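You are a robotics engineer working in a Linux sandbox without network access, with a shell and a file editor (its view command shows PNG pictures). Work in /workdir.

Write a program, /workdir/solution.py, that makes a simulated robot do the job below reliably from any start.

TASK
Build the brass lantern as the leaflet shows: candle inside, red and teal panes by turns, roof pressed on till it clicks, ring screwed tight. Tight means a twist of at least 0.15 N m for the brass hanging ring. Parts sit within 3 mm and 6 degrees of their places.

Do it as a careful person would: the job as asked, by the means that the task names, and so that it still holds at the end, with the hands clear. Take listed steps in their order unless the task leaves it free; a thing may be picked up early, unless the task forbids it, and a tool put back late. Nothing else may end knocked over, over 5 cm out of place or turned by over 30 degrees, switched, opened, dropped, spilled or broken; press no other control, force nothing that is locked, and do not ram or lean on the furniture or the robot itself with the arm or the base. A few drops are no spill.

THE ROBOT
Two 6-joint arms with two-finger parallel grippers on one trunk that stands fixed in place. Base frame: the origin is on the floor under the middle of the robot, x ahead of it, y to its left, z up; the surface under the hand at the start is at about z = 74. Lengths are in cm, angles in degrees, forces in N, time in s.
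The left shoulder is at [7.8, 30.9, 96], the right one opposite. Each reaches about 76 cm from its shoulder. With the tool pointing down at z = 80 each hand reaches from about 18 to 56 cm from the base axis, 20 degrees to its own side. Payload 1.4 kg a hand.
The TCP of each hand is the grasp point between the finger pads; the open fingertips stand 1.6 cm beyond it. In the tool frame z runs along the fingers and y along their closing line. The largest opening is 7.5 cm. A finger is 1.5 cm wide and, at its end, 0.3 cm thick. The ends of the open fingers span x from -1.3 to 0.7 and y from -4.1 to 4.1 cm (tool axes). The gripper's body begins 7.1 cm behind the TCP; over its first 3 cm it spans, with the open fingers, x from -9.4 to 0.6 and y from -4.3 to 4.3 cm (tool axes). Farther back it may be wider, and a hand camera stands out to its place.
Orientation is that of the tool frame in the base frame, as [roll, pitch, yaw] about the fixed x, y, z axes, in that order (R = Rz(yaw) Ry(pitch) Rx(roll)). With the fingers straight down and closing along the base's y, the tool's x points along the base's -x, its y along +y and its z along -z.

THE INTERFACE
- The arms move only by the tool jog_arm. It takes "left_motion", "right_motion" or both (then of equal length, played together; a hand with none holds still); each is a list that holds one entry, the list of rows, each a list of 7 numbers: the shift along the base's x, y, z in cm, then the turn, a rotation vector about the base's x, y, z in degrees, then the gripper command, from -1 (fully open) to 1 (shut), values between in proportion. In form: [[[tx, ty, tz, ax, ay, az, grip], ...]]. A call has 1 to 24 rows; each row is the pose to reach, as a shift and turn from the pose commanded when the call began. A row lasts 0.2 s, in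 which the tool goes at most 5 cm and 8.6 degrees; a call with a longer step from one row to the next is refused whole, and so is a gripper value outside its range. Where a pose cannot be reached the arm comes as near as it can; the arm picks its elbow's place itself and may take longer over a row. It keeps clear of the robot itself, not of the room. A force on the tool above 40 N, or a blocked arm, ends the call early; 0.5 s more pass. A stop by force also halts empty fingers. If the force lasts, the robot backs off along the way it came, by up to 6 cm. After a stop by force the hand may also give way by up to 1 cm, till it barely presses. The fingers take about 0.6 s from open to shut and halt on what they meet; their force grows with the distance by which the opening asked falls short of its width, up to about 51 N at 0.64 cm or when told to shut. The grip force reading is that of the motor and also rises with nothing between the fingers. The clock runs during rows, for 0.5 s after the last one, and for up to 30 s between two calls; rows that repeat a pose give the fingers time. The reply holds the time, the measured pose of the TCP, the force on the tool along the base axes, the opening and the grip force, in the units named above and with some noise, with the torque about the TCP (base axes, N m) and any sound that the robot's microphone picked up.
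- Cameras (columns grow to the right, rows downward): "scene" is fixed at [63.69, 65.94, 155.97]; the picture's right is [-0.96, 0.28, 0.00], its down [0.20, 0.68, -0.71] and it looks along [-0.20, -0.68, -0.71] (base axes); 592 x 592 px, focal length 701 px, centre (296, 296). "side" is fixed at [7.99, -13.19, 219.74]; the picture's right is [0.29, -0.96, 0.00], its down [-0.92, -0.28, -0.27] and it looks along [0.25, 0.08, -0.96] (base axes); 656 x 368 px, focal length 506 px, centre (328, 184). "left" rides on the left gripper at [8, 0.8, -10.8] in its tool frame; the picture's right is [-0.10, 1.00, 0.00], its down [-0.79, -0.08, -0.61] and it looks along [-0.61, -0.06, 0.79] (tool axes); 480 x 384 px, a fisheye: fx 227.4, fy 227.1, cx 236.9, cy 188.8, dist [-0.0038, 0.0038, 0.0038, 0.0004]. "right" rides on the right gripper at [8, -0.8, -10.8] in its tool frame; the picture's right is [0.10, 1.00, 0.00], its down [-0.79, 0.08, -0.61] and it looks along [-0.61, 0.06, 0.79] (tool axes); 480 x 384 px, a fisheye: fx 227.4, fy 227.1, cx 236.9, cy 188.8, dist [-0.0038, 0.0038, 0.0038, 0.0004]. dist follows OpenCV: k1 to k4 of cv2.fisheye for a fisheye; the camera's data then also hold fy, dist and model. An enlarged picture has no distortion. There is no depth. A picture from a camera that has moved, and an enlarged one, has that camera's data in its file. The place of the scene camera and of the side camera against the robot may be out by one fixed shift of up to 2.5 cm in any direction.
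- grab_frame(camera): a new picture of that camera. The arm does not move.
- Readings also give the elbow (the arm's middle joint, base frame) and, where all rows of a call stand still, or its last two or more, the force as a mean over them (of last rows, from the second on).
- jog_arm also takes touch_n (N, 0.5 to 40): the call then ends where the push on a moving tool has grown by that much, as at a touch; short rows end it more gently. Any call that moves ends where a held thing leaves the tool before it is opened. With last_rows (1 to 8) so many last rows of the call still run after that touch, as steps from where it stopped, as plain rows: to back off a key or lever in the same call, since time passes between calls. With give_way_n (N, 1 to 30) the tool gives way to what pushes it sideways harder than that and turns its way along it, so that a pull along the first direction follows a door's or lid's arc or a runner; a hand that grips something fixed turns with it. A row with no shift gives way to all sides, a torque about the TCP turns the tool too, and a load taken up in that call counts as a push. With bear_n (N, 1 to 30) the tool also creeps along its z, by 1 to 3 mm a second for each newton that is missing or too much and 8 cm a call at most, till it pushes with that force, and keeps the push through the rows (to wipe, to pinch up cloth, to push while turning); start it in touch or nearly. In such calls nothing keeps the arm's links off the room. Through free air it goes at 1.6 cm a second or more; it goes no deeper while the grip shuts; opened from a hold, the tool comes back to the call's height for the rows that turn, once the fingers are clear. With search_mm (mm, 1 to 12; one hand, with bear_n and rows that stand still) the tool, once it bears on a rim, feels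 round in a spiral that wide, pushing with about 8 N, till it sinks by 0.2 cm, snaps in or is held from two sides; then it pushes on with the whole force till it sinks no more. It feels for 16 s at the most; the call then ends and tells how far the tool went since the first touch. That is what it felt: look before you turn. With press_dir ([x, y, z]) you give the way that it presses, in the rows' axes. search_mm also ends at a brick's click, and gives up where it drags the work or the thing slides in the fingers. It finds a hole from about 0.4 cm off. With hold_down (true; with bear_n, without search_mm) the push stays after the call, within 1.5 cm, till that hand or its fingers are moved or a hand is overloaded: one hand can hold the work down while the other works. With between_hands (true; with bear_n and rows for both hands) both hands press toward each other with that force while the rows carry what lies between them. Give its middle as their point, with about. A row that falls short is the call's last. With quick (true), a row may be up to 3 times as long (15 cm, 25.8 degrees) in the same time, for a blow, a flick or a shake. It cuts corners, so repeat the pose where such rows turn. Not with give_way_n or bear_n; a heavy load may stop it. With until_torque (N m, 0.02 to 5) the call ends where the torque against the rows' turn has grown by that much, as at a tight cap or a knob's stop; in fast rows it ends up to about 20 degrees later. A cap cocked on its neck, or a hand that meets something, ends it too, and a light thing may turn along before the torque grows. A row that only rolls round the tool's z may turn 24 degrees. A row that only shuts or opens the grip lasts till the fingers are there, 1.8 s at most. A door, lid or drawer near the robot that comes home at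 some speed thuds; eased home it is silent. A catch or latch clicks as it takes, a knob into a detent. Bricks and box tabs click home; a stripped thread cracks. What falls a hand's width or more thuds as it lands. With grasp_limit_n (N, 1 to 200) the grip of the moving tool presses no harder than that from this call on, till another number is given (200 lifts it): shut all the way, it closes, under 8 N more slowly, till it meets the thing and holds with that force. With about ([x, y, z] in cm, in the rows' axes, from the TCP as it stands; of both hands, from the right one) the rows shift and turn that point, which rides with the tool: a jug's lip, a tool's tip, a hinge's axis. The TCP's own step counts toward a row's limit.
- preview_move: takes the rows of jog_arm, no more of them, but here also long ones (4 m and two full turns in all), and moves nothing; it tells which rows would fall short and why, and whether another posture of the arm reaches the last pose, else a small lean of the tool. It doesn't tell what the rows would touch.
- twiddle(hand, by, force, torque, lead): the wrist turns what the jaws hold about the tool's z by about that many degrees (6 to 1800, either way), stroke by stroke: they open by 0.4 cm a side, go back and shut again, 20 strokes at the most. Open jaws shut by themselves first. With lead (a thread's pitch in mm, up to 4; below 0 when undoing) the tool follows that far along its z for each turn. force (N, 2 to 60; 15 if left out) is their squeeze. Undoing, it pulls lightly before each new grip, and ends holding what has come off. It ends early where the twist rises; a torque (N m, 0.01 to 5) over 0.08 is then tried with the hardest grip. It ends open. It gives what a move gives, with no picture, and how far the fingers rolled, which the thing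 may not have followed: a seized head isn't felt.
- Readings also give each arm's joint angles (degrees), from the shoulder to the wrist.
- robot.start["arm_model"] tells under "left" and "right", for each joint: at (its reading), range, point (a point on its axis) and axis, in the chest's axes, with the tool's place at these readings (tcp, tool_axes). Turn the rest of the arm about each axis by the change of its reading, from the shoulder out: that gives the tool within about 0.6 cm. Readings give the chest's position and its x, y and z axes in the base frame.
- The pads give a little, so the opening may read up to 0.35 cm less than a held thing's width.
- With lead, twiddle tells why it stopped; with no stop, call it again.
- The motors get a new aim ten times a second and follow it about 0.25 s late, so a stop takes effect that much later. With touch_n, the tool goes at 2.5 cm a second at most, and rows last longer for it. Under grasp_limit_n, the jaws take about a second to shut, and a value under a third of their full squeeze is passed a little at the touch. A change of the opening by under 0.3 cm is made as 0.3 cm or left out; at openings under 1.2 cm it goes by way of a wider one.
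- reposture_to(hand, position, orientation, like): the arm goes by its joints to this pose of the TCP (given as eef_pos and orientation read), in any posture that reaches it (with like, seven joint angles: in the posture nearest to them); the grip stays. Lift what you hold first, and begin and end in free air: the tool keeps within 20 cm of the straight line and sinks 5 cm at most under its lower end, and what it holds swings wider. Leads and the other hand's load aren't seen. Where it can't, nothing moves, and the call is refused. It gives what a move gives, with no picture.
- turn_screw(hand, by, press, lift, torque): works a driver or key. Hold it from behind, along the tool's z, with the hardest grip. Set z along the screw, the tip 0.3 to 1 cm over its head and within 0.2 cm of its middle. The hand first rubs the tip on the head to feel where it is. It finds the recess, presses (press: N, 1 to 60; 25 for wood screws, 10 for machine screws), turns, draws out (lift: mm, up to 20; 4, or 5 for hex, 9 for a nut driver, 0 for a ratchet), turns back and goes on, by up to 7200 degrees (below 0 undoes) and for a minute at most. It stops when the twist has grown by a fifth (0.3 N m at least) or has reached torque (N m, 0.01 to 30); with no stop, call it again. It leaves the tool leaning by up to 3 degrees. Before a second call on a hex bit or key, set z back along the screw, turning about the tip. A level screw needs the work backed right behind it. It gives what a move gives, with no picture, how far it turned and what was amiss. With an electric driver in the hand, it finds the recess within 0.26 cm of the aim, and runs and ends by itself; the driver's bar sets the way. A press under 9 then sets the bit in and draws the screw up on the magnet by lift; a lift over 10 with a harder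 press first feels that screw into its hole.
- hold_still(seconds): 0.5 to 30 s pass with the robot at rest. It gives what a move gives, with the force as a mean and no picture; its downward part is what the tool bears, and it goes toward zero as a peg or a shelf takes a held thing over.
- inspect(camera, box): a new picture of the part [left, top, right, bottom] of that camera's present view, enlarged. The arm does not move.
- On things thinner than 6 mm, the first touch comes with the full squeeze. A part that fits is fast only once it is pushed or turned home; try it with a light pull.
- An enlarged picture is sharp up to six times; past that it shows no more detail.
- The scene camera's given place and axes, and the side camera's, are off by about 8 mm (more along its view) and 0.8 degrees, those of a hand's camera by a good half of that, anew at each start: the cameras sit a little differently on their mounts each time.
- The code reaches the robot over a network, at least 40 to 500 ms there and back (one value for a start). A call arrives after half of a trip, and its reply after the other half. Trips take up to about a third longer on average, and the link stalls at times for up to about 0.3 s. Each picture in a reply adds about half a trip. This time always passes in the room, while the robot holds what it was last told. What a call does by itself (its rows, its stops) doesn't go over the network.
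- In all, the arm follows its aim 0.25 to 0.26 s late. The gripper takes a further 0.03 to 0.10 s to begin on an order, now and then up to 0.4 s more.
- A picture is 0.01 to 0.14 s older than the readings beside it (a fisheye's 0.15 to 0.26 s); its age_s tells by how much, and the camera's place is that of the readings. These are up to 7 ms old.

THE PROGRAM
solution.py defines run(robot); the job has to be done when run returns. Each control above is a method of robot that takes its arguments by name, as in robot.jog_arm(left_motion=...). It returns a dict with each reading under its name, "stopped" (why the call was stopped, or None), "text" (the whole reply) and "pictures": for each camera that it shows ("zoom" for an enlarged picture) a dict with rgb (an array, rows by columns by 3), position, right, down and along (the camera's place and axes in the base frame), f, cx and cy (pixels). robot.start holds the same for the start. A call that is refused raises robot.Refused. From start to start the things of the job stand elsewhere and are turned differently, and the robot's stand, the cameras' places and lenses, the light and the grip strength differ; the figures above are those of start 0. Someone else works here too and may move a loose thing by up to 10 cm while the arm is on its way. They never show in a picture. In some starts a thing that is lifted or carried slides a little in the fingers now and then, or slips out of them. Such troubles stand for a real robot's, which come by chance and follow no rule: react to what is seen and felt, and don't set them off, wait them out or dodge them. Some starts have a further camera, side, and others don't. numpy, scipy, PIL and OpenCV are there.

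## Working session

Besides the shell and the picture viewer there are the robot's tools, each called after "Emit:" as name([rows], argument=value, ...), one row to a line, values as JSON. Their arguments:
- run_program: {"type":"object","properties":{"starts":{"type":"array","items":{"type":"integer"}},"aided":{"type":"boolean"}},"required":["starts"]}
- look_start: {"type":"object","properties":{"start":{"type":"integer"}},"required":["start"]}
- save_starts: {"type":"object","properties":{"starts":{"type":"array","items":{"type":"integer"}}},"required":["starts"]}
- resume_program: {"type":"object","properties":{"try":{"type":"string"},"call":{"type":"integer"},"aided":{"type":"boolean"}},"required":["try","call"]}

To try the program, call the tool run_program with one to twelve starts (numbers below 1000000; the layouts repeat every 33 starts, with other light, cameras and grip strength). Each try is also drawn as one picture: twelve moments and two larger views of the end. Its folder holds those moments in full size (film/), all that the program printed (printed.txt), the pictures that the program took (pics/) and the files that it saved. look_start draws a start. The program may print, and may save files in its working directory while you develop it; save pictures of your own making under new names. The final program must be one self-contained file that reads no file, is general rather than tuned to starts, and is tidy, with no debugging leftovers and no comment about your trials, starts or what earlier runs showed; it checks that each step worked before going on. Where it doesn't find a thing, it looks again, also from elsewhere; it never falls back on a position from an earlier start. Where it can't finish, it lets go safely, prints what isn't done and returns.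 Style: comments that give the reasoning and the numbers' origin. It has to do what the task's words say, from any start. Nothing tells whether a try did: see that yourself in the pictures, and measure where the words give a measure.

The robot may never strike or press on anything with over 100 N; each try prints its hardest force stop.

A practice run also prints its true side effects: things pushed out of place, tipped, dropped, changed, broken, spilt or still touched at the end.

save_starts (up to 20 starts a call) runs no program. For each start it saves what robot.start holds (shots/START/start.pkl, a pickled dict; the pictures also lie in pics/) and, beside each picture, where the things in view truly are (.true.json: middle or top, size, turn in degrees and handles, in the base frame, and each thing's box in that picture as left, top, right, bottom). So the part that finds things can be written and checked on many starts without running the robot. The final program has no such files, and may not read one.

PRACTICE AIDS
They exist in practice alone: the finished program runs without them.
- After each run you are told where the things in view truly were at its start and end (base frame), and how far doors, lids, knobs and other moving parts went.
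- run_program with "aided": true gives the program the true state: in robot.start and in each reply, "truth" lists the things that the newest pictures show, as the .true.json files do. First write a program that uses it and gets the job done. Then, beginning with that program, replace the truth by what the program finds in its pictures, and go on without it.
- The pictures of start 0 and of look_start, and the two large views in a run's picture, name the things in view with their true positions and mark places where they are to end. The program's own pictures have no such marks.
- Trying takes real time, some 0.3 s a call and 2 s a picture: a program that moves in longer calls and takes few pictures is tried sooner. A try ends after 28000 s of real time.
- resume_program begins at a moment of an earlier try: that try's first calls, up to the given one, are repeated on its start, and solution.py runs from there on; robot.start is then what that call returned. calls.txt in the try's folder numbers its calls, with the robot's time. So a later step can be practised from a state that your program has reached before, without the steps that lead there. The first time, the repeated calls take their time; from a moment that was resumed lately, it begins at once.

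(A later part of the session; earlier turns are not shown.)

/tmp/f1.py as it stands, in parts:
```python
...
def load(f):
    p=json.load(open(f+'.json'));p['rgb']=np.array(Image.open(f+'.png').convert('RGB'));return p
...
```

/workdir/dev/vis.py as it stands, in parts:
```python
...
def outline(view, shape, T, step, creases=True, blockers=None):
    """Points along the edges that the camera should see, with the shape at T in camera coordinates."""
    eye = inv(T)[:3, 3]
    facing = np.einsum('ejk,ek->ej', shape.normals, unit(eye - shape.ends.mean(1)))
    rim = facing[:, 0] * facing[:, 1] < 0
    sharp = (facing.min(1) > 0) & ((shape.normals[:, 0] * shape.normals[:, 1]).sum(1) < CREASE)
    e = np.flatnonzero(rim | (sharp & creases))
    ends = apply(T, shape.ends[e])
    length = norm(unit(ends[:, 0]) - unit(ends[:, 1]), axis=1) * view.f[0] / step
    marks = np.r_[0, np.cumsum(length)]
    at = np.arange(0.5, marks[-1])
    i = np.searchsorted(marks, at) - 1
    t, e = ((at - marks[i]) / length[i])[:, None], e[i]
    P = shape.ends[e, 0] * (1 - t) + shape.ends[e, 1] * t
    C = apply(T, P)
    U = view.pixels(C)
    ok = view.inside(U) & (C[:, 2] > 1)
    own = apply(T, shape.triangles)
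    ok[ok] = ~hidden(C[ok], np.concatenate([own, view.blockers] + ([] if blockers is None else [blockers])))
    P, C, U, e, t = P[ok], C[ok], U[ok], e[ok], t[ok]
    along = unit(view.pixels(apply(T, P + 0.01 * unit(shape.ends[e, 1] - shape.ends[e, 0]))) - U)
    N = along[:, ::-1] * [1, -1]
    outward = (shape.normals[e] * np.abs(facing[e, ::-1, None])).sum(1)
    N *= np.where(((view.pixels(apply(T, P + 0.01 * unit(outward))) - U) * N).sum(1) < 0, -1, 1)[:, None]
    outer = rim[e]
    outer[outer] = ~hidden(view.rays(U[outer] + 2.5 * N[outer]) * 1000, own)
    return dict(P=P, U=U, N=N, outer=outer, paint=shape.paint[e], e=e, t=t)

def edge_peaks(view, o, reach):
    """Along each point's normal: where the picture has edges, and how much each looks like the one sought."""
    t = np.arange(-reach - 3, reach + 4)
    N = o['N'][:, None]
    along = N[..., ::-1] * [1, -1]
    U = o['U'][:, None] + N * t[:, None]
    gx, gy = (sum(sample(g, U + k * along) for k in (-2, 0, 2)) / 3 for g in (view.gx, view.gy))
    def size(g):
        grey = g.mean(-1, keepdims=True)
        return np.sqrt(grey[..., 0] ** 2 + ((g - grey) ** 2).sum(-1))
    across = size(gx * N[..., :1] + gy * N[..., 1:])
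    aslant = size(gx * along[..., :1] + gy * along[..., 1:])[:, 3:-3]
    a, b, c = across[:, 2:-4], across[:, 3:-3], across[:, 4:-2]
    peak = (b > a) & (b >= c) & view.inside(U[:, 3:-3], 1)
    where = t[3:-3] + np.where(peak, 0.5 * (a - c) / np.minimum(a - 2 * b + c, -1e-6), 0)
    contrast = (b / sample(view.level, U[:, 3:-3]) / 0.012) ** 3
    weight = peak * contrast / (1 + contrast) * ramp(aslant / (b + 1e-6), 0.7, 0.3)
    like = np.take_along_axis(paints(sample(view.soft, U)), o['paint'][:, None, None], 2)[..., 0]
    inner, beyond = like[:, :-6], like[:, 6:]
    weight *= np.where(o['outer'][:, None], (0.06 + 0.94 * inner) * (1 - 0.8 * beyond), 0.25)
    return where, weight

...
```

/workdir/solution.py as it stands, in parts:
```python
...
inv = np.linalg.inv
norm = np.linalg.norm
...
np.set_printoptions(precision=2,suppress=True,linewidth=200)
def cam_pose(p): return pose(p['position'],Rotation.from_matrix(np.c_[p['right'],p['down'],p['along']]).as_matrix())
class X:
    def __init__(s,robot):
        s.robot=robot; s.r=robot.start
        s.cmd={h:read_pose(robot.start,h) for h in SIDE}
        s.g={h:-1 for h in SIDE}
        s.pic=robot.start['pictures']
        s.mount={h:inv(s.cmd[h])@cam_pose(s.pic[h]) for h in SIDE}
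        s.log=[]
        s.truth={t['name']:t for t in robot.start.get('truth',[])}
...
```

View /tmp/m.png

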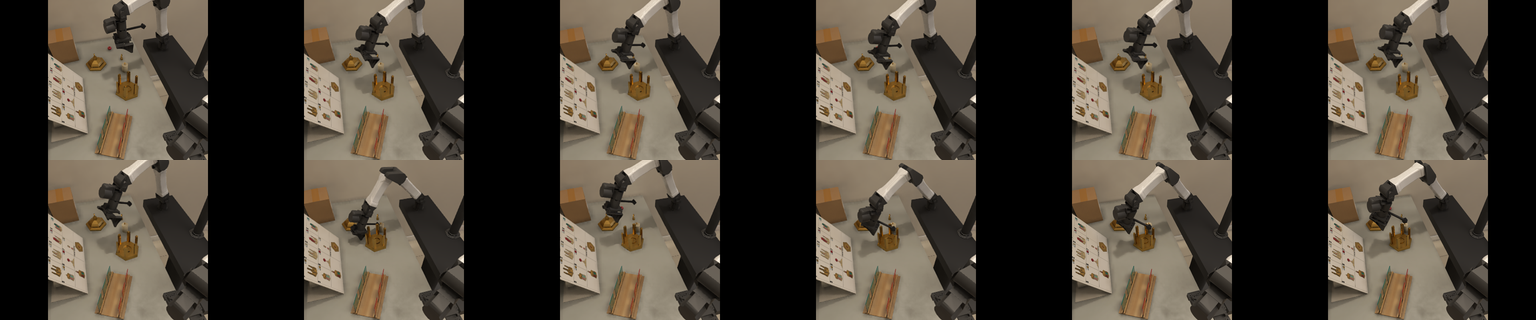

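```bash
mkdir -p /workdir/src; cd /workdir; cat > src/1_geometry.py <<'E'
"""Builds the brass lantern: candle, red panes, teal panes, roof, bead, hanging ring.

The fits are about a millimetre wide, while the arms' readings are off by degrees. So each part is located by
laying a model of its edges over enlarged pictures, the same sightings calibrate arms and cameras, and a held part
is brought to its seat by what a picture of both shows. Lengths are in cm, angles in degrees, poses 4x4 matrices.
"""
import itertools
from types import SimpleNamespace

import cv2
import numpy as np
from numpy.linalg import inv, norm
from scipy.spatial import ConvexHull
from scipy.spatial.transform import Rotation

TABLE = 74.0  # height of the table, from the robot's description; calibration takes up what it is off by


class Trouble(Exception):
    """A step can't be done."""


# ---------------------------------------------------------------------------------------------------- geometry

def rot(vector):
    return cv2.Rodrigues(np.radians(np.asarray(vector, float)))[0]


def rotvec(R):
    return np.degrees(Rotation.from_matrix(R).as_rotvec())


def pose(p=(0, 0, 0), R=np.eye(3)):
    T = np.eye(4)
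    T[:3, :3], T[:3, 3] = R, p
    return T


def spin(angle):
    return pose(R=rot([0, 0, angle]))


def up(height):
    return pose([0, 0, height])


def standing(x, y, yaw=0.0):
    return pose([x, y, TABLE]) @ spin(yaw)


def apply(T, points):
    return np.asarray(points, float) @ T[:3, :3].T + T[:3, 3]


def nudge(T, d):
    """T shifted by d[:3] and turned by d[3:], in its own axes."""
    return T @ pose(d[:3], rot(d[3:]))


def offset(A, B):
    """The nudge that takes A to B."""
    D = inv(A) @ B
    return np.r_[D[:3, 3], rotvec(D[:3, :3])]


def carried(T):
    """The matrix that turns a small nudge of a frame into the nudge of what is fixed at T in that frame."""
    R = T[:3, :3].T
    return np.block([[R, R @ np.radians(np.cross(np.eye(3), T[:3, 3]).T)], [np.zeros((3, 3)), R]])


def unit(v):
    return v / (norm(v, axis=-1, keepdims=True) + 1e-12)


def bearing(v):
    return np.degrees(np.arctan2(v[1], v[0]))


def yaw_of(T):
    return bearing(T[:3, 0])


def lean_of(T):
    return np.degrees(np.arccos(np.clip(T[2, 2], -1, 1)))


def wrap(angle, period=360):
    return (angle + period / 2) % period - period / 2


def ramp(x, zero, one):
    return np.clip((x - zero) / (one - zero), 0, 1)


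# -------------------------------------------------------------------------------------------------- kinematics
# Link lengths and joint ranges are those of robot.start["arm_model"], without its fixed third joint.

SIDE = {"left": -1, "right": 1}
UPPER_ARM, FOREARM, FOREARM_CRANK = 26.4, np.hypot(24.5, 6.0), np.degrees(np.arctan2(6.0, 24.5))
JOINT_MIN = np.array([-148.0, -88, 2, -88, 2, -118])
JOINT_MAX = np.array([173.0, 118, 175, 88, 178, 118])
LEVEL_TOOL = np.array([[0, 0, 1.0], [0, 1, 0], [-1, 0, 0]])


def shoulder(hand):
    return np.array([6.0, -30.0 * SIDE[hand], 96.0])


def forward(hand, q):
    s = SIDE[hand]
    R = rot([0, 0, s * q[0]])
    p = shoulder(hand) + R @ [2, 0, 0]
    for turn, link in (([0, q[1], 0], [0, 0, UPPER_ARM]), ([0, q[2] - 90, 0], [24.5, 0, 6]),
                       ([0, q[3], 0], [7.4, 0, 0]), ([0, 0, s * (90 - q[4])], [16.63, 0, 0]),
                       ([s * q[5], 0, 0], [0, 0, -4.4])):
        R = R @ rot(turn)
        p = p + R @ link
    return pose(p, R @ LEVEL_TOOL)


def inverse(hand, T):
    """The joint angles for tool pose T with the elbow up, and how much farther the arm could stretch."""
    s = SIDE[hand]
    wrist = apply(T, [-4.4, 0, -16.63]) - shoulder(hand)
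    R = rot([0, 0, -bearing(wrist)]) @ T[:3, :3] @ LEVEL_TOOL.T
    pitch, swing, roll = np.arctan2(-R[2, 0], R[0, 0]), np.arcsin(np.clip(R[1, 0], -1, 1)), np.arctan2(-R[1, 2], R[1, 1])
    out, high = norm(wrist[:2]) - 2 - 7.4 * np.cos(pitch), wrist[2] + 7.4 * np.sin(pitch)
    span = np.hypot(out, high)
    bend = np.arccos(np.clip((span ** 2 - UPPER_ARM ** 2 - FOREARM ** 2) / (2 * UPPER_ARM * FOREARM), -1, 1))
    lift = np.arctan2(out, high) - np.arctan2(FOREARM * np.sin(bend), UPPER_ARM + FOREARM * np.cos(bend))
    lift, bend, pitch, swing, roll = np.degrees([lift, bend, pitch, swing, roll])
    elbow = bend + FOREARM_CRANK
    return (np.array([s * bearing(wrist), lift, elbow, pitch - lift - elbow + 90, 90 - s * swing, s * roll]),
            UPPER_ARM + FOREARM - span)


def tool_at(p, heading, tilt):
    """The tool at p with its closing line level and its fingers raised by tilt from straight down, toward heading."""
    return pose(p, rot([0, 0, heading]) @ rot([0, 90 - tilt, 0]) @ LEVEL_TOOL)


E
cat > src/2_shapes.py <<'E'
# ------------------------------------------------------------------------------------------------------ shapes
# Sizes were measured on enlarged pictures of the kit. Each part's origin is the middle of its foot.

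BRASS, RED, TEAL, WAX, WOOD, BLACK = range(6)


class Shape:
    """Edges, each with the normals of its two faces and its paint, and the triangles that can hide things."""

    def __init__(self, ends, normals, paint, triangles):
        self.ends, self.normals, self.paint, self.triangles = ends, normals, paint, triangles

    def __add__(self, other):
        return Shape(*map(np.concatenate, zip(vars(self).values(), vars(other).values())))

    def at(self, T):
        return Shape(apply(T, self.ends), self.normals @ T[:3, :3].T, self.paint, apply(T, self.triangles))

    def corners(self):
        return self.ends.reshape(-1, 3)


def loft(rings, paint, caps=True, convex=True):
    """The skin over a stack of counter-clockwise rings of points."""
    n, k = np.shape(rings)[:2]
    V = np.reshape(rings, (-1, 3)).astype(float)
    faces = [[i * k + j, i * k + (j + 1) % k, (i + 1) * k + (j + 1) % k, (i + 1) * k + j]
             for i in range(n - 1) for j in range(k)]
    lids = [list(range(k))[::-1], list(range((n - 1) * k, n * k))] if caps else []
    sides = {}
    for face in faces + lids:
        normal = unit(np.cross(V[face], np.roll(V[face], -1, 0)).sum(0))
        for a, b in zip(face, face[1:] + face[:1]):
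            sides.setdefault((min(a, b), max(a, b)), []).append(normal)
    sides = {edge: normals for edge, normals in sides.items() if len(normals) == 2}
    triangles = [[f[0], a, b] for f in faces + (lids if convex else []) for a, b in zip(f[1:], f[2:])]
    return Shape(V[np.array(list(sides))], np.array(list(sides.values())), np.full(len(sides), paint), V[triangles])


def lathe(profile, corners, paint, caps=True):
    """A round or many-sided body from (radius, height) pairs."""
    a = np.arange(corners) * 2 * np.pi / corners
    return loft([np.c_[r * np.cos(a), r * np.sin(a), np.full(corners, z)] for r, z in profile], paint, caps)


def block(low, high, paint):
    (x0, y0, z0), (x1, y1, z1) = low, high
    return loft([[(x0, y0, z), (x1, y0, z), (x1, y1, z), (x0, y1, z)] for z in (z0, z1)], paint)


FLOOR, POST_TOP = 1.8, 11.3  # heights in the frame
PANE_RADIUS = 5.8  # from the frame's axis to the middle of a groove
PANE_WIDTH, PANE_HEIGHT = 5.4, 9.3
NECK_TOP, STUD_TOP = 7.6, 10.7  # heights on the roof
BEAD_HEIGHT = 2.4
EYE_HEIGHT = 3.2  # middle of the hanging ring's loop


def frame_shape():
    def section(groove, z):
        half = [(0.51, -2.25), (groove, -2.25), (groove, -2.78), (-groove, -2.78), (-groove, -2.25), (-0.51, -2.25)]
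        half = apply(spin(30), [(PANE_RADIUS + x, y, z) for x, y in half])
        outer, inner = (PANE_RADIUS + np.array([0.51, -0.51])) / np.cos(np.pi / 6)
        return [(outer, 0, z), *half, (inner, 0, z), *(half[::-1] * [1, -1, 1])]

    post = loft([section(0.205, FLOOR), section(0.205, 11.0), section(0.345, POST_TOP)], BRASS, convex=False)
    base = lathe([(8.31, 0), (8.31, 0.5), (7.62, FLOOR)], 6, BRASS)
    cup = lathe([(2.76, FLOOR), (2.76, 2.7), (2.51, 2.7), (2.25, FLOOR)], 24, BRASS, caps=False)
    return sum((post.at(spin(60 * k)) for k in range(6)), base + cup)


def bead_shape():
    a = np.linspace(-1, 1, 7) * np.arcsin(1.2 / 1.61)
    belly = zip(1.675 * np.cos(a), 1.2 + 1.61 * np.sin(a))
    return lathe([(0.43, 0.2), (0.56, 0), *belly, (0.56, BEAD_HEIGHT), (0.43, 2.2), (0.43, 0.2)], 24, RED, caps=False)


def ring_shape():
    a = np.radians(np.arange(12) * 30)
    wire = np.c_[1.5 + 0.345 * np.cos(a), 0.345 * np.sin(a), 0 * a]
    loop = loft([wire @ rot([0, 90 - 30 * k, 0]).T + [0, 0, EYE_HEIGHT] for k in range(13)], BRASS, caps=False)
    return lathe([(1.1, 0), (1.1, 1.2), (0.7, 1.6)], 24, BRASS) + loop


def rack_shape():
    rails = (block((row + x, -12, 0.8), (row + x + 0.76, 12, 2.2), WOOD) for row in (-5, 5) for x in (-1, 0.24))
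    return sum(rails, block((-7.5, -12, 0), (7.5, 12, 0.8), WOOD))


def fingers_shape(opening):
    """In the tool's frame. Per level: near and far edge along x, inner and outer face along y, and z."""
    levels = ((0.64, -6.14, 0.29, 2.2, -4.8), (0.7, -2.9, 0.04, 0.71, -1.2), (0.62, -0.67, -0.02, 0.25, 1.37))
    rings = np.array([[(far, inner, z), (near, inner, z), (0.5, outer, z), (far, outer, z)]
                      for near, far, inner, outer, z in levels]) + [0, opening / 2, 0]
    return loft(rings, BLACK, caps=False) + loft(rings[:, ::-1] * [1, -1, 1], BLACK, caps=False)


PALM = block((-9.4, -6.2, -12), (0.7, 6.2, -4.8), BLACK)
SHAPES = {
    "frame": frame_shape(),
    "candle": (lathe([(2.21, 0), (2.21, 6.3), (2.0, 6.5)], 24, WAX)
               + lathe([(0.37, 6.5), (0.5, 7.0), (0.09, 8.5)], 14, WOOD)),
    "roof": (lathe([(7.85, 0), (7.85, 1.2), (5.77, 1.26), (5.77, 2.8), (4.61, 4.09), (3.0, 5.0), (1.5, 5.5),
                    (1.5, NECK_TOP)], 6, BRASS)
             + lathe([(0.395, NECK_TOP), (0.395, 10.53), (0.29, STUD_TOP)], 16, BRASS)),
    "bead": bead_shape(),
    "ring": ring_shape(),
    "rack": rack_shape(),
    "red pane": block((-0.15, -PANE_WIDTH / 2, 0), (0.15, PANE_WIDTH / 2, PANE_HEIGHT), RED),
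    "teal pane": block((-0.15, -PANE_WIDTH / 2, 0), (0.15, PANE_WIDTH / 2, PANE_HEIGHT), TEAL),
}
# The turn about its axis after which a thing looks the same; 0 for round things.
PERIOD = {"frame": 60, "roof": 60, "candle": 0, "bead": 0, "ring": 180, "rack": 360, "red pane": 180, "teal pane": 180}
# Upright cylinders (x, y, radius, top) that enclose a thing, for keeping the hands clear of it.
BULK = {"frame": [(0, 0, 8.3, FLOOR), (0, 0, 7.3, POST_TOP)], "candle": [(0, 0, 2.2, 6.5), (0, 0, 0.5, 8.6)],
        "roof": [(0, 0, 7.85, 1.3), (0, 0, 5.8, 3.4), (0, 0, 4, 5.2), (0, 0, 1.5, NECK_TOP), (0, 0, 0.4, STUD_TOP)],
        "bead": [(0, 0, 1.7, BEAD_HEIGHT)], "ring": [(0, 0, 1.9, 5.1)],
        "rack": [(x, y, 5, 2.2) for x in (-4, 4) for y in (-8, 0, 8)],
        "red pane": [(0, y, 1, PANE_HEIGHT) for y in (-1.8, 0, 1.8)]}
BULK["teal pane"] = BULK["red pane"]


E
cat > src/3_vision.py <<'E'
# ------------------------------------------------------------------------------------------------------ vision

def camera_pose(picture):
    axes = np.c_[picture["right"], picture["down"], picture["along"]]
    return pose(picture["position"], Rotation.from_matrix(axes).as_matrix())


def paints(rgb):
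    """How much each white-balanced pixel looks like each paint (0 to 1), by its hue, saturation and brightness."""
    hsv = cv2.cvtColor(np.ascontiguousarray(rgb, np.float32), cv2.COLOR_RGB2HSV)
    h, s, v = (hsv[..., 0] + 90) % 360 - 90, hsv[..., 1], hsv[..., 2]
    lit = ramp(v, 8, 20)
    return np.stack([ramp(s, 0.35, 0.55) * ramp(h, 15, 26) * ramp(h, 75, 62) * lit,
                     ramp(s, 0.25, 0.42) * ramp(h, 18, 10) * ramp(h, -45, -28) * lit,
                     ramp(s, 0.12, 0.3) * ramp(h, 80, 120) * ramp(h, 225, 200) * lit,
                     ramp(s, 0.05, 0.11) * ramp(s, 0.42, 0.3) * ramp(h, 10, 22) * ramp(h, 75, 60) * ramp(v, 45, 65),
                     ramp(s, 0.22, 0.35) * ramp(h, 14, 21) * ramp(h, 48, 40) * lit,
                     ramp(s, 0.45, 0.3) * ramp(v, 85, 60)], -1)


def sample(image, where):
    where = where.astype(np.float32)
    return cv2.remap(image, where[..., 0], where[..., 1], cv2.INTER_LINEAR, borderMode=cv2.BORDER_REPLICATE)


def hidden(points, triangles):
    """Which points (camera coordinates) lie more than 0.6 mm behind one of the triangles."""
    corners = triangles.transpose(0, 2, 1)
    solve = inv(corners[np.abs(np.linalg.det(corners)) > 1e-7]).astype(np.float32)
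    limit = (1 + 0.06 / norm(points, axis=1)).astype(np.float32)
    behind = np.zeros(len(points), bool)
    for i in range(0, len(solve), 128):
        a, b, c = (solve[i:i + 128, j] @ points.T.astype(np.float32) for j in range(3))
        behind |= ((np.minimum(np.minimum(a, b), c) >= 0) & (a + b + c > limit)).any(0)
    return behind


class View:
    """A picture, and the fitting of shapes to it. Poses are in the camera's frame."""

    def __init__(self, camera, picture, white):
        self.camera, self.rgb, self.read_pose = camera, picture["rgb"], camera_pose(picture)
        self.focal = np.array([picture["f"], picture.get("fy", picture["f"])])
        self.centre = np.array([picture["cx"], picture["cy"]]) - 0.5
        self.lens = [*picture["dist"][::-1], 1] if picture.get("model") == "fisheye" else None
        self.size = np.array(self.rgb.shape[1::-1])
        image = self.rgb.astype(np.float32) / np.float32(white)
        self.soft = cv2.GaussianBlur(image, (0, 0), 0.9)
        self.level = cv2.GaussianBlur(image.mean(2), (0, 0), 6) + 25
        self.gradients = [cv2.Scharr(self.soft, -1, 1, 0) / 32, cv2.Scharr(self.soft, -1, 0, 1) / 32]
        self.paints = paints(self.soft)
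        self.blockers = np.zeros((0, 3, 3))

    def pixels(self, points):
        if self.lens is None:
            return points[..., :2] / np.maximum(points[..., 2:], 1e-3) * self.focal + self.centre
        t = np.arctan2(norm(points[..., :2], axis=-1, keepdims=True), points[..., 2:])
        return unit(points[..., :2]) * t * np.polyval(self.lens, t * t) * self.focal + self.centre

    def rays(self, pixels):
        """For pictures without distortion."""
        x = (pixels - self.centre) / self.focal
        return unit(np.concatenate([x, np.ones_like(x[..., :1])], -1))

    def shows(self, pixels, margin=3):
        return ((pixels > margin) & (pixels < self.size - 1 - margin)).all(-1)

    def paint_at(self, pixels, paint):
        at = np.clip(np.rint(pixels), 0, self.size - 1).astype(int)
        return self.paints[at[..., 1], at[..., 0], paint]

    def outline(self, shape, T, step, creases=False):
        """Points every step pixels along the edges that should show; outer ones have the background beside them."""
        facing = np.einsum("ejk,ek->ej", shape.normals, unit(inv(T)[:3, 3] - shape.ends.mean(1)))
        rim = facing[:, 0] * facing[:, 1] < 0
        sharp = (facing.min(1) > 0) & ((shape.normals[:, 0] * shape.normals[:, 1]).sum(1) < 0.85)
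        edge = np.flatnonzero(rim | (sharp & creases))
        ends = unit(apply(T, shape.ends[edge]))
        lengths = norm(ends[:, 0] - ends[:, 1], axis=1) * self.focal[0] / step
        marks = np.r_[0, np.cumsum(lengths)]
        at = np.arange(0.5, marks[-1])
        i = np.searchsorted(marks, at) - 1
        t, edge = ((at - marks[i]) / lengths[i])[:, None], edge[i]
        points = shape.ends[edge, 0] * (1 - t) + shape.ends[edge, 1] * t
        seen, own = apply(T, points), apply(T, shape.triangles)
        pixels = self.pixels(seen)
        keep = self.shows(pixels) & (seen[:, 2] > 1)
        keep[keep] = ~hidden(seen[keep], np.concatenate([own, self.blockers]))
        points, pixels, edge = points[keep], pixels[keep], edge[keep]

        def direction(v):
            return self.pixels(apply(T, points + 0.01 * unit(v))) - pixels

        normals = unit(direction(shape.ends[edge, 1] - shape.ends[edge, 0]))[:, ::-1] * [1, -1]
        outward = direction((shape.normals[edge] * np.abs(facing[edge, ::-1, None])).sum(1))
        normals[(outward * normals).sum(1) < 0] *= -1
        outer = rim[edge]
        outer[outer] = ~hidden(self.rays(pixels[outer] + 2.5 * normals[outer]) * 1000, own)
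        return SimpleNamespace(points=points, pixels=pixels, normals=normals, outer=outer, paint=shape.paint[edge])

    def edges_near(self, line, reach):
        """Along each point's normal: where the picture has edges, and how much each looks like the one sought."""
        def strength(g):
            grey = g.mean(-1, keepdims=True)
            return np.sqrt(grey[..., 0] ** 2 + ((g - grey) ** 2).sum(-1))

        t = np.arange(-reach - 1, reach + 2)
        n = line.normals[:, None]
        along = n[..., ::-1] * [1, -1]
        at = line.pixels[:, None] + n * t[:, None]
        gx, gy = (sum(sample(g, at + k * along) for k in (-2, 0, 2)) / 3 for g in self.gradients)
        across = strength(gx * n[..., :1] + gy * n[..., 1:])
        aslant = strength(gx * along[..., :1] + gy * along[..., 1:])[:, 1:-1]
        a, b, c, at = across[:, :-2], across[:, 1:-1], across[:, 2:], at[:, 1:-1]
        peak = (b > a) & (b >= c) & self.shows(at, 1)
        where = t[1:-1] + np.where(peak, 0.5 * (a - c) / np.minimum(a - 2 * b + c, -1e-6), 0)
        contrast = (b / sample(self.level, at) / 0.012) ** 3  # grain stays under 1.2 % a pixel
        weight = peak * contrast / (1 + contrast) * ramp(aslant / (b + 1e-6), 0.7, 0.3)
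        # Glossy rims mirror the table, so the paint is looked for at two depths.
        near, deep, beyond = (self.paint_at(at + k * n, line.paint[:, None]) for k in (-3, -7, 3))
        border = (0.06 + 0.94 * np.maximum(near, 0.6 * deep)) * (1 - 0.8 * beyond)
        return where, weight * np.where(line.outer[:, None], border, 0.25)

    def refine(self, shape, T, spread, blurs, prior=None):
        """Pulls the shape onto the edges, with ever less blur (pixels). spread says how far off prior may be.

        Gives the pose, its information matrix and the share of the outer outline that found an edge.
        """
        prior = T if prior is None else prior
        stiffness = np.diag(1 / np.square(spread))
        for blur in blurs:
            line = self.outline(shape, T, 7 if blur > 1 else 5, creases=blur <= 2)
            if line.outer.sum() < 12:
                return SimpleNamespace(T=T, info=np.zeros((6, 6)), quality=0.0)
            where, weight = self.edges_near(line, int(3 * blur + 2))
            for _ in range(5):
                now, *moved = (((self.pixels(apply(T, line.points + d)) - line.pixels) * line.normals).sum(1)
                               for d in np.r_[np.zeros((1, 3)), np.eye(3) * 1e-3])
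                slope = (np.array(moved) - now).T * 1e3
                J = np.c_[slope, np.radians(np.cross(line.points, slope))]
                gap = where - now[:, None]
                pull = weight * np.exp(-0.5 * (gap / blur) ** 2)
                total = pull.sum(1) + 1e-9
                trust = total / (total + 0.08)
                W = trust / (2 * blur) ** 2  # neighbouring points err together, hence twice the blur
                info = J.T @ (J * W[:, None])
                push = J.T @ (W * (pull * gap).sum(1) / total) + stiffness @ offset(T, prior)
                T = nudge(T, np.linalg.solve(info + stiffness, push))
        return SimpleNamespace(T=T, info=info, quality=trust[line.outer].mean())

    def slide(self, shape, T, reach):
        """Shifts the outline by up to reach pixels to where it best encloses its paint. Gives score and pose."""
        line = self.outline(shape, T, 7)
        if line.outer.sum() < 8:
            return 0.0, T
        pixels, normals, paint = (a[line.outer] for a in (line.pixels, line.normals, line.paint))
        steps = 4 * np.arange(-(reach // 4), reach // 4 + 1)
        shifts = np.stack(np.meshgrid(steps, steps), -1).reshape(-1, 1, 2)
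        score = (self.paint_at(pixels - 4 * normals + shifts, paint)
                 - 0.8 * self.paint_at(pixels + 4 * normals + shifts, paint)).mean(1)
        middle = pixels.mean(0)
        turn = np.cross(self.rays(middle), self.rays(middle + shifts[score.argmax(), 0]))
        return score.max(), pose(R=rot(np.degrees(turn))) @ T

    def search(self, shape, guesses, spread, reach):
        """The best fit from several rough poses that may be reach (cm) off."""
        reach = int(min(90, reach * self.focal[0] / norm(guesses[0][:3, 3])))
        slid = sorted((self.slide(shape, T, reach) for T in guesses), key=lambda s: -s[0])
        return max((self.refine(shape, T, spread, (9, 6, 4, 2, 1, 0.7)) for _, T in slid[:3]), key=lambda f: f.quality)


def zoom_box(picture, points):
    """The box to ask of a camera so that the enlargement shows points (camera coordinates), or None."""
    size = np.array(picture["rgb"].shape[1::-1])
    focal, centre, fisheye = picture["f"], np.array([picture["cx"], picture["cy"]]), picture.get("model") == "fisheye"

    def to_pixels(x):
        r = norm(x, axis=-1, keepdims=True)
        return unit(x) * (np.arctan(r) if fisheye else r) * focal + centre

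    def to_plane(pixels):
        r = norm(pixels - centre, axis=-1, keepdims=True) / focal
        return unit(pixels - centre) * (np.tan(np.minimum(r, 1.3)) if fisheye else r)

    points = points[points[:, 2] > 0.45 * norm(points, axis=1)]
    flat = points[:, :2] / points[:, 2:]
    flat = flat[((to_pixels(flat) > 0) & (to_pixels(flat) < size)).all(1)]
    if len(flat) < 8:
        return None
    low, high = flat.min(0), flat.max(0)
    side = max((high - low).max(), size.max() / focal / 12)
    middle, half = to_pixels((low + high) / 2), 20.0
    # An enlargement is the square round the box's corners on the undistorted plane.
    for _ in range(12):
        box = np.clip([middle - half, middle + half], 0, size)
        corners = to_plane(np.array(list(itertools.product(*box.T))))
        middle = np.clip(middle + to_pixels((low + high) / 2) - to_pixels((corners.min(0) + corners.max(0)) / 2), 0, size)
        half *= np.sqrt(side / np.ptp(corners, axis=0).max())
    return np.rint(box).astype(int).ravel().tolist()


def table_tint(colours):
    """The commonest tint among colours, of which most are the grey table's: the camera's colour cast."""
    colours = colours[(colours.min(1) > 45) & (colours.max(1) < 245)].astype(float)
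    if len(colours) < 30:
        return np.array([1.09, 1.0, 0.86])  # warm room light
    tints = np.log(colours[:, [0, 2]] / colours[:, 1:2])
    tint = np.array([0.1, -0.15])
    for width in (0.15, 0.1, 0.05, 0.03, 0.03):
        weight = np.exp(-0.5 * ((tints - tint) ** 2).sum(1) / width ** 2) + 1e-30
        tint = weight @ tints / weight.sum()
    return np.exp([tint[0], 0, tint[1]])


def arc(radius, z, span, count=12):
    a = np.radians(np.linspace(-span, span, count))
    return np.c_[radius * np.cos(a), radius * np.sin(a), np.full(count, z)]


def lattice(xs, ys, zs):
    return np.array(list(itertools.product(xs, ys, zs)), float)


# Rough looks for wide pictures: a thing's paint, points on it and points just beside it (x toward the camera).
ROUGH = {
    "frame": (BRASS, np.r_[arc(6.2, FLOOR, 165), arc(3, FLOOR, 150, 6)], arc(10.2, 0, 100)),
    "roof": (BRASS, np.r_[arc(6.2, 1.2, 165), arc(2.5, 5, 150, 6)], arc(9.6, 0.5, 130)),
    "candle": (WAX, lattice([1.3], [-1.4, 0, 1.4], [1.2, 3, 4.5, 6.2]),
               np.r_[lattice([0], [-3.2, 3.2], [1, 3, 5, 6.5]), arc(3.4, 0, 40, 3), [[-3.2, 0, 7.5]]]),
    "bead": (RED, arc(1.1, 1.5, 160, 9), np.r_[arc(2.7, 0.6, 90, 6), arc(-2.6, 2.2, 60, 4)]),
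    "ring": (BRASS, np.r_[arc(0.6, 0.9, 150, 6), [[0, 0, 4.7], [0, 0, 1.7]]],
             np.r_[arc(2.4, 0.3, 90, 6), lattice([0], [-2.7, 2.7], [3.2, 4.7]), [[-1.5, 0, 6]]]),
    "rack": (WOOD, np.r_[arc(3.5, 0.8, 160, 9), arc(6.5, 0.8, 165)], arc(15, 0, 170, 18)),
}


def likely_places(view, C, name):
    """The spots on the table that look most like the thing in a wide picture taken from C, as (score, xy)."""
    paint, on, beside = ROUGH[name]
    large = name in ("frame", "roof", "rack")
    step = 1.2 if large else 0.6
    spots = lattice(np.arange(16, 84, step), np.arange(-70, 62, step), [TABLE])  # all that the arms can reach
    toward = unit((C[:3, 3] - spots) * [1, 1, 0])
    axes = np.stack([toward, np.cross([0, 0, 1], toward), np.broadcast_to([0, 0, 1.0], toward.shape)], 1)

    def share(points, unseen):
        pixels = view.pixels(apply(inv(C), spots[:, None] + points @ axes))
        likeness = view.paint_at(pixels, paint)
        if name == "rack":
            likeness = 0.8 * likeness + view.paint_at(pixels, RED) + view.paint_at(pixels, TEAL)
        return np.where(view.shows(pixels), likeness, unseen).mean(1)

    score = share(on, 0) - share(beside, 0.5)
    places = []
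    while len(places) < 3 and score.max() > 0.25:
        near = norm(spots - spots[score.argmax()], axis=1) < (10 if large else 4)
        places.append((score.max(), spots[near & (score > score.max() - 0.05)].mean(0)[:2]))
        score[near] = 0
    return places


E
cat > src/4_world.py <<'E'
# ------------------------------------------------------------------------------------------------- calibration

# How far things may be off, one standard deviation each. A hand: its six joints' zeros, its camera's mount
# (shift, turn) and its shoulder's place. A fixed camera: shift and turn. After the robot's description.
HAND_DOUBT = [1.2, 0.8, 0.8, 4, 2, 2] + [0.45, 0.45, 0.7, 0.4, 0.4, 0.4] + [1.6, 0.6, 0.6]
FIXED_DOUBT = [1.5, 1.5, 2, 0.8, 0.8, 0.8]
SCATTER = np.diag(np.square([0.05] * 3 + [0.1] * 3))  # what play in the joints leaves of a calibrated camera's pose


def droop(q):
    """How far the links bend under their own weight beyond what the motors read (measured with the hand cameras)."""
    upper, fore, hand = np.sin(np.radians(np.cumsum(q[1:4]) - [0, FOREARM_CRANK, 0]))
    return np.array([0, 0.32 * upper + 0.19 * fore + 0.07 * hand, 0.19 * fore + 0.07 * hand, 0.46 * hand,
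                     0.16 * np.cos(np.radians(q[4])), 0])


def covariance(fit, is_round=False):
    """Of a fitted pose, as a nudge; a round thing's facets say nothing about its turn."""
    return inv(fit.info + 1e-3 * np.eye(6)) + np.diag([0, 0, 0, 0, 0, 1e6 * is_round])


class Survey:
    """Least squares over all sightings for the errors of arms and cameras and the places of things on the table."""

    def __init__(self, mounts):
        self.mounts = mounts  # nominal camera poses: in the tool's frame for the hands, else in the base frame
        self.doubt = {camera: np.array(HAND_DOUBT if camera in SIDE else FIXED_DOUBT) for camera in mounts}
        self.prior = {camera: 0 * doubt for camera, doubt in self.doubt.items()}
        self.value = dict(self.prior)
        self.current, self.sightings = {}, []

    def tool(self, hand, q, errors=None):
        """Where the tool truly is when the joints read q."""
        errors = self.value[hand] if errors is None else errors
        return pose(errors[12:]) @ forward(hand, q + errors[:6] + droop(q))

    def joints(self, hand, T):
        """The readings that truly put the tool at T, and the room left: cm of stretch, or a cm per 5 degrees."""
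        errors = self.value[hand]
        true, stretch = inverse(hand, pose(-errors[12:]) @ T)
        q = true - errors[:6]
        q = q - droop(q - droop(q))
        return q, min(stretch, np.minimum(q - JOINT_MIN, JOINT_MAX - q).min() / 5)

    def mount(self, hand, errors=None):
        return nudge(self.mounts[hand], (self.value[hand] if errors is None else errors)[6:12])

    def camera(self, camera, q, errors=None):
        if camera in SIDE:
            return self.tool(camera, q, errors) @ self.mount(camera, errors)
        return nudge(self.mounts[camera], self.value[camera] if errors is None else errors)

    def joints_in(self, view):
        return inverse(view.camera, view.read_pose @ inv(self.mounts[view.camera]))[0] if view.camera in SIDE else None

    def camera_of(self, view):
        return self.camera(view.camera, self.joints_in(view))

    def place(self, name):
        return standing(*self.value[self.current[name]])

    def put(self, name, T):
        """The thing may have moved: its earlier sightings now only serve the calibration."""
        key = self.current[name] = (name, len(self.value))
        self.prior[key] = self.value[key] = np.array([T[0, 3], T[1, 3], yaw_of(T)])
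        self.doubt[key] = np.array([5.0, 5, 20])

    def add(self, view, name, fit):
        """Takes in a sighting of a thing, or with no name of the camera's own fingers."""
        lever = carried(fit.T)
        spread = covariance(fit, PERIOD.get(name) == 0) + lever @ SCATTER @ lever.T
        self.sightings.append(SimpleNamespace(camera=view.camera, q=self.joints_in(view), key=self.current.get(name),
                                              T=fit.T, scale=inv(np.linalg.cholesky(spread)), J=None))
        for _ in range(3):
            self.improve()

    def miss(self, s, values):
        errors = values[:len(self.doubt[s.camera])]
        if s.key is None:
            return s.scale @ offset(s.T, inv(self.mount(s.camera, errors)))
        return s.scale @ offset(s.T, inv(self.camera(s.camera, s.q, errors)) @ standing(*values[-3:]))

    def improve(self):
        """One Gauss-Newton step. Once the errors are roughly known, sightings that disagree count for less."""
        stops = np.cumsum([len(v) for v in self.value.values()])
        index = {key: np.arange(stop - len(v), stop) for (key, v), stop in zip(self.value.items(), stops)}
        x, prior, doubt = (np.concatenate([d[key] for key in index]) for d in (self.value, self.prior, self.doubt))
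        A, b = np.diag(doubt ** -2.0), (prior - x) / doubt ** 2
        for s in self.sightings:
            i = np.r_[index[s.camera], index.get(s.key, [])].astype(int)
            miss = self.miss(s, x[i])
            settled = self.count(s.camera) > 6
            if s.J is None or not settled:
                s.J = np.array([self.miss(s, x[i] + d) - miss for d in 1e-3 * np.eye(len(i))]).T * 1e3
            weight = min(1.0, 5 / (norm(miss) + 1e-9)) if settled else 1.0
            A[np.ix_(i, i)] += weight * s.J.T @ s.J
            b[i] -= weight * s.J.T @ miss
        x = x + np.linalg.solve(A, b)
        self.value = {key: x[i] for key, i in index.items()}

    def count(self, camera):
        return sum(s.camera == camera and s.key is not None for s in self.sightings)


E
cat > src/5_arm.py <<'E'
# ------------------------------------------------------------------------------------------------------ motion

class Stopped(Trouble):
    """The robot ended a move early: it met something, or what it held left the fingers."""


def read_pose(reply, hand):
    return pose(reply[hand + "_eef_pos"],
                Rotation.from_euler("xyz", reply[hand + "_orientation"], degrees=True).as_matrix())


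class Arm:
    """One arm. Public poses are true ones; the survey converts them to what the motors must read."""

    def __init__(self, robot, hand, survey):
        self.robot, self.hand, self.survey = robot, hand, survey
        self.command = read_pose(robot.start, hand)
        self.grip = -1.0
        self.load = None  # what the fingers hold: its name, and its pose in the tool's frame
        self.heard = ""
        self.note(robot.start)

    def note(self, reply):
        self.q = inverse(self.hand, read_pose(reply, self.hand))[0]
        self.opening = reply[self.hand + "_opening"]
        self.force = np.array(reply[self.hand + "_force"])
        self.torque = np.array(reply[self.hand + "_ft_torque"])
        self.heard += reply["text"]

    def tool(self):
        return self.survey.tool(self.hand, self.q)

    def joints(self, T):
        return self.survey.joints(self.hand, T)[0]

    def room(self, *poses):
        return min(self.survey.joints(self.hand, T)[1] for T in poses)

    def lag(self):
        """How far each joint trails its command: friction, load and whatever the tool presses on."""
        return inverse(self.hand, self.command)[0] - self.q

    def heading_to(self, T):
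        return bearing(T[:3, 3] - shoulder(self.hand))

    def play(self, path, **options):
        """Commands a list of joint angles, a row each; steps over the 5 cm and 8.6 degrees of a row are split."""
        poses, last = [], self.command
        for q in path:
            step = offset(last, forward(self.hand, np.clip(q, JOINT_MIN, JOINT_MAX)))
            parts = int(max(norm(step[:3]) / 4.8, norm(step[3:]) / 8.0)) + 1
            poses += [nudge(last, step * k / parts) for k in range(1, parts + 1)]
            last = poses[-1]
        while poses:
            rows = []
            for T in poses[:24]:
                turn = rotvec(T[:3, :3] @ self.command[:3, :3].T)
                if rows and norm(turn - rows[-1][3:6]) > 8.5:
                    break
                rows.append([*map(float, T[:3, 3] - self.command[:3, 3]), *map(float, turn), self.grip])
            reply = self.robot.jog_arm(**{self.hand + "_motion": [rows]}, **options)
            self.note(reply)
            if reply["stopped"]:
                self.command = read_pose(reply, self.hand)
                raise Stopped(reply["stopped"])
            self.command, poses = poses[len(rows) - 1], poses[len(rows):]

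    def sweep(self, waypoints, speed):
        """Through joint-space waypoints with an eased start and end, at up to speed (cm a row)."""
        points = np.array([self.q + self.lag(), *waypoints])
        steps = [offset(forward(self.hand, a), forward(self.hand, b)) for a, b in zip(points, points[1:])]
        marks = np.cumsum([0] + [max(norm(d[:3]), norm(d[3:]) / 1.9, 0.01) for d in steps])
        eased = (1 - np.cos(np.linspace(0, np.pi, int(marks[-1] / speed * np.pi / 2) + 3)[1:])) / 2
        self.play([[np.interp(t * marks[-1], marks, joint) for joint in points.T] for t in [*eased, 1, 1]])

    def follow(self, poses, lead=0.0, **options):
        """Through poses, a row each, with the joints commanded ahead by lead."""
        self.play([self.joints(T) + lead for T in poses], **options)

    def glide(self, T, speed=1.0, lead=0.0, rest=1):
        """In a straight line to T at speed (cm a row), while the present lag fades into lead."""
        start, lag = self.tool(), self.lag()
        step = offset(start, T)
        count = int(max(norm(step[:3]), norm(step[3:]) / 4) / speed) + 1
        shares = [k / count for k in range(1, count + 1)] + [1] * rest
        self.play([self.joints(nudge(start, step * s)) + (1 - s) * lag + s * lead for s in shares])

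    def settle(self, T, within=0.12, point=(0, 0, 0), tries=5):
        """Adds what the soft joints fall short by until point (tool frame) is where pose T would have it."""
        for _ in range(tries):
            if norm(apply(T, point) - apply(self.tool(), point)) < within and norm(offset(T, self.tool())[3:]) < 0.8:
                return
            lead = self.lag() - 0.2 * (self.joints(T) - self.q)
            self.follow([T, T], np.clip(lead, -6, 6))

    def open_to(self, width):
        self.grip = float(np.clip(1 - 2 * width / 7.5, -1, 1))
        self.play([self.q + self.lag()])

    def shut(self, force):
        self.grip = 1.0
        self.play([self.q + self.lag()] * 3, grasp_limit_n=force)

    def pause(self, seconds=0.5):
        self.note(self.robot.hold_still(seconds=seconds))

    def balls(self, T, with_load=True):
        """Spheres (x, y, z, radius) that enclose fingers, palm, camera, wrist and load with the tool at T."""
        y = self.opening / 2
        balls = [(8, 0, -10.8, 2.4), (3.5, 0, -12, 1.3), (-4.4, 0, -12, 3.6), (-4.4, 0, -19, 5.5)]
        for s in (-1, 1):
            balls += [(0, s * (y + 0.1), 0.8, 0.8), (-1.1, s * (y + 0.3), -1.5, 1.5), (-1, s * (y + 1.2), -4.5, 1.7),
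                      (-4.5, s * (y + 1.2), -4.8, 1.7), (-1.2, s * 4, -7.8, 2), (-7.6, s * 4, -7.8, 2)]
        if self.load and with_load:
            corners = apply(self.load.T, SHAPES[self.load.name].corners())
            hull = corners[ConvexHull(corners).vertices]
            balls += [(*p, 0.3) for p in hull[::len(hull) // 40 + 1]]
        balls = np.array(balls, float)
        return np.c_[apply(T, balls[:, :3]), balls[:, 3]]


E
cat > src/6_bench.py <<'E'
# ------------------------------------------------------------------------------------- looking and getting about

GOOD_FIT = 0.55  # a right fit finds 0.7 to 0.9 of its outline, a wrong one up to 0.4


class Bench:
    """The two arms, the cameras and what is known about the things on the table."""

    def __init__(self, robot):
        self.robot = robot
        self.pictures = robot.start["pictures"]
        self.survey = Survey({camera: (inv(read_pose(robot.start, camera)) if camera in SIDE else np.eye(4))
                              @ camera_pose(picture) for camera, picture in self.pictures.items()})
        self.arms = {hand: Arm(robot, hand, self.survey) for hand in SIDE}
        self.white = {camera: table_tint(np.zeros((0, 3))) for camera in self.pictures}
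        # What stands in or on a thing, as (name, pose in that thing's frame).
        self.contents = {"frame": [], "rack": [(name, pose([x, y, 0.8])) for name, x in (("red pane", -5), ("teal pane", 5))
                                               for y in (-8, 0, 8)]}

    def other(self, arm):
        return self.arms["left" if arm.hand == "right" else "right"]

    def place(self, name):
        return self.survey.place(name)

    def shape(self, name):
        return sum((SHAPES[part].at(T) for part, T in self.contents.get(name, [])), SHAPES[name])

    # ---- getting about

    def obstacles(self, without=()):
        """Upright cylinders (x, y, radius, top) round all known things."""
        cylinders = [(0, 0, 1000, TABLE)]
        for name in set(self.survey.current) - set(without):
            for part, T in [(name, np.eye(4))] + self.contents.get(name, []):
                for x, y, radius, top in BULK[part]:
                    p = apply(self.place(name) @ T, [x, y, top])
                    cylinders.append((p[0], p[1], radius, p[2]))
        return np.array(cylinders)

    def clearance(self, arm, poses, without=(), with_load=True):
        """The least gap between the hand at any of poses and the things, the table or the other hand."""
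        own = arm.balls(np.eye(4), with_load)
        points = np.concatenate([apply(T, own[:, :3]) for T in poses])[:, None]
        radii = np.tile(own[:, 3], len(poses))[:, None]
        things = self.obstacles(without)
        aside, above = norm(points[..., :2] - things[:, :2], axis=2) - things[:, 2], points[..., 2] - things[:, 3]
        gaps = np.where((aside > 0) & (above > 0), np.hypot(aside, above), np.maximum(aside, above)) - radii
        hand = self.other(arm).balls(self.other(arm).tool())
        return min(gaps.min(), (norm(points - hand[:, :3], axis=2) - radii - hand[:, 3]).min() - 2)

    def travel(self, arm, T):
        """Through free air to T, by way of raised and drawn-back poses where the direct way comes too close."""
        def detours(A):
            back = rot([0, 0, arm.heading_to(A)])[:, 0]
            poses = [pose([0, 0, z] - r * back) @ A for r in (0, 7, 15) for z in (0, 5, 11, 18, 26) if r or z]
            return [[]] + [[arm.joints(V)] for V in poses if arm.room(V) > 0.6]

        def length(way):
            return np.abs(np.diff([arm.q, *way], axis=0)[:, :4]).max(1).sum()

        if arm.room(T) < 0:
            raise Trouble("a place is out of the %s arm's reach" % arm.hand)
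        wanted = min(3.0, self.clearance(arm, [arm.tool(), T]) - 0.15)
        ways = sorted((a + b + [arm.joints(T)] for a, b in itertools.product(detours(arm.tool()), detours(T))), key=length)
        best = (-np.inf, None)
        for way in ways:
            gap = self.clearance(arm, [self.survey.tool(arm.hand, q) for a, b in zip([arm.q, *way], way)
                                       for q in np.linspace(a, b, int(np.abs(b - a).max() / 3) + 2)])
            if gap > best[0]:
                best = (gap, way)
            if gap >= wanted:
                break
        if best[0] < min(0.5, wanted - 0.5):
            raise Trouble("the %s arm has no clear way" % arm.hand)
        arm.sweep(best[1], 3.0 if arm.load else 4.0)

    def park(self, arm, turn=0):
        """Drawn back and high, where the hand's camera overlooks its side of the table."""
        heading = SIDE[arm.hand] * turn
        self.travel(arm, tool_at(shoulder(arm.hand) + rot([0, 0, heading]) @ [24, 0, 9], heading, 22))

    # ---- looking

    def wide(self, camera):
        """A whole picture; the table in it sets the camera's white balance."""
        picture = self.robot.grab_frame(camera=camera)["pictures"][camera]
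        view = View(camera, picture, self.white[camera])
        table = lattice(np.arange(36, 66), np.arange(-45, 45), [TABLE])
        pixels = view.pixels(apply(inv(self.survey.camera_of(view)), table))
        x, y = pixels[view.shows(pixels)].astype(int).T
        self.white[camera] = table_tint(cv2.blur(view.rgb, (3, 3))[y, x])
        return View(camera, picture, self.white[camera])

    def zoom(self, camera, points, margin):
        """An enlarged picture of points (base frame) and margin (cm) round them, or None if they are out of view."""
        C = self.survey.camera(camera, self.arms[camera].q if camera in SIDE else None)
        seen = apply(inv(C), points)[:, None] + margin * lattice([-1, 1], [-1, 1], [0])
        box = zoom_box(self.pictures[camera], seen.reshape(-1, 3))
        if box is None:
            return None
        return View(camera, self.robot.inspect(camera=camera, box=box)["pictures"]["zoom"], self.white[camera])

    def mask(self, view, subject):
        """Tells the view what may hide the subject: hands, what they hold and the larger things."""
        shapes = [self.shape(name).at(self.place(name)) for name in self.survey.current
                  if name not in (subject, "bead", "ring")]
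        for arm in self.arms.values():
            T = self.survey.tool(arm.hand, self.survey.joints_in(view)) if arm.hand == view.camera else arm.tool()
            shapes.append((fingers_shape(arm.opening - 0.1) + PALM).at(T))
            if arm.load and arm.load.name != subject:
                shapes.append(SHAPES[arm.load.name].at(T @ arm.load.T))
        view.blockers = apply(inv(self.survey.camera_of(view)), np.concatenate([s.triangles for s in shapes]))

    def sight(self, camera, name, guess, lost=False):
        """Looks for a thing at about guess and, if it stands there, records it. Says whether it did."""
        shape = self.shape(name)
        rough = self.survey.count(camera) < (3 if camera in SIDE else 1)
        reach = (2.5 if lost else 1.0) + 1.0 * rough + 2.0 * (lost and name == "rack")
        view = self.zoom(camera, apply(guess, shape.corners()), reach)
        if view is None:
            return False
        self.mask(view, name)
        C = self.survey.camera_of(view)
        lean, sink = (4, 1.5) if rough else (0.5, 0.2)
        spread = [1.5, 1.5, sink, lean, lean, 10 if PERIOD[name] else 0.1]
        fit = None if lost or rough else view.refine(shape, inv(C) @ guess, spread, (5, 3, 2, 1, 0.7))
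        if fit is None or fit.quality < 0.7:
            turns = np.arange(0, PERIOD[name] or 1, 10) if lost else [0]
            second = view.search(shape, [inv(C) @ guess @ spin(a) for a in turns], spread, reach)
            fit = second if fit is None or second.quality > fit.quality else fit
        T = C @ fit.T
        if fit.quality < GOOD_FIT or lean_of(T) > 3 * lean + 1.5 or abs(T[2, 3] - TABLE) > 3 * sink + 0.4:
            return False
        if lost or (not rough and (np.abs(offset(guess, T)[[0, 1, 5]]) > [0.25, 0.25, 1.5]).any()):
            self.survey.put(name, T)
        self.survey.add(view, name, fit)
        return True

    def find(self, name, views=None):
        """Searches the whole table: with every camera, then again with the free hands turned to other sides."""
        self.survey.current.pop(name, None)
        for turn in (None, 0, 25, -25, 45):
            if turn is not None:
                views = None
                for arm in self.arms.values():
                    self.park(arm, turn)
            views = views or [self.wide(camera) for camera in self.pictures]
            spots = [(score, view.camera, xy) for view in views
                     for score, xy in likely_places(view, self.survey.camera_of(view), name)]
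            taken = self.obstacles()[1:]
            spots = [s for s in spots if (norm(taken[:, :2] - s[2], axis=1) > taken[:, 2] - 0.5).all()]
            # A spot on which several cameras agree is no picture in the leaflet and nothing on the floor.
            spots.sort(key=lambda s, every=tuple(spots): -s[0] - sum(o[0] for o in every if norm(o[2] - s[2]) < 4))
            for _, camera, xy in spots[:8]:
                if self.sight(camera, name, standing(*xy), lost=True):
                    return
        raise Trouble("the %s is nowhere to be seen standing on the table" % name)

    def vantage(self, arm, target, distance, turn=0, tilt=25):
        """A clear pose from which the hand's camera sees target just beyond the fingertips, near the one asked."""
        options = []
        for more_turn, more_tilt, farther in itertools.product((0, -15, 15, -35, 35), (0, -10, 10, 20), (0, 5, 10, 18)):
            T = tool_at([0, 0, 0], bearing(target - shoulder(arm.hand)) + turn + more_turn, tilt + more_tilt)
            sight_line = rot([22, 0, 0])[:, 2] * (distance + farther)
            T[:3, 3] = target - apply(T @ self.survey.mount(arm.hand), sight_line)
            options.append((abs(more_turn) / 15 + abs(more_tilt) / 10 + farther / 5, T))
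        for _, T in sorted(options, key=lambda option: option[0]):
            if arm.room(T) > 1.5 and self.clearance(arm, [T]) > 4:
                return T
        return None

    def visit(self, arm, name, distance=26, turn=0, tilt=25):
        """Goes to look at a thing from near by, and searches for it if it isn't there any more."""
        for _ in range(3):
            T = self.vantage(arm, apply(self.place(name), [0, 0, self.shape(name).corners()[:, 2].max() / 2]),
                             distance, turn, tilt)
            if T is not None:
                self.travel(arm, T)
            if self.sight(arm.hand, name, self.place(name)):
                return
            self.find(name)
            turn += 20
        raise Trouble("the %s can't be made out from near by" % name)

    def sight_fingers(self, arm):
        """Ties the hand's camera to its fingers."""
        shape = fingers_shape(arm.opening)
        view = self.zoom(arm.hand, apply(arm.tool(), lattice([0], [-4, 0, 4], [-3, 1.5])), 0.8)
        fit = view.refine(shape, inv(self.survey.mount(arm.hand)), [0.5] * 3 + [0.4] * 3, (16, 12, 8, 5, 3, 2, 1, 1))
        if fit.quality > GOOD_FIT:
            self.survey.add(view, None, fit)

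    def take_stock(self):
        """Finds the kit, and calibrates each arm by looking at the frame from five quite different postures."""
        for arm in self.arms.values():
            self.park(arm)
        views = [self.wide(camera) for camera in self.pictures]
        self.find("frame", views)
        for camera in self.pictures:
            self.sight(camera, "frame", self.place("frame"))
        for name in ("roof", "rack", "candle", "bead", "ring"):
            self.find(name, views)
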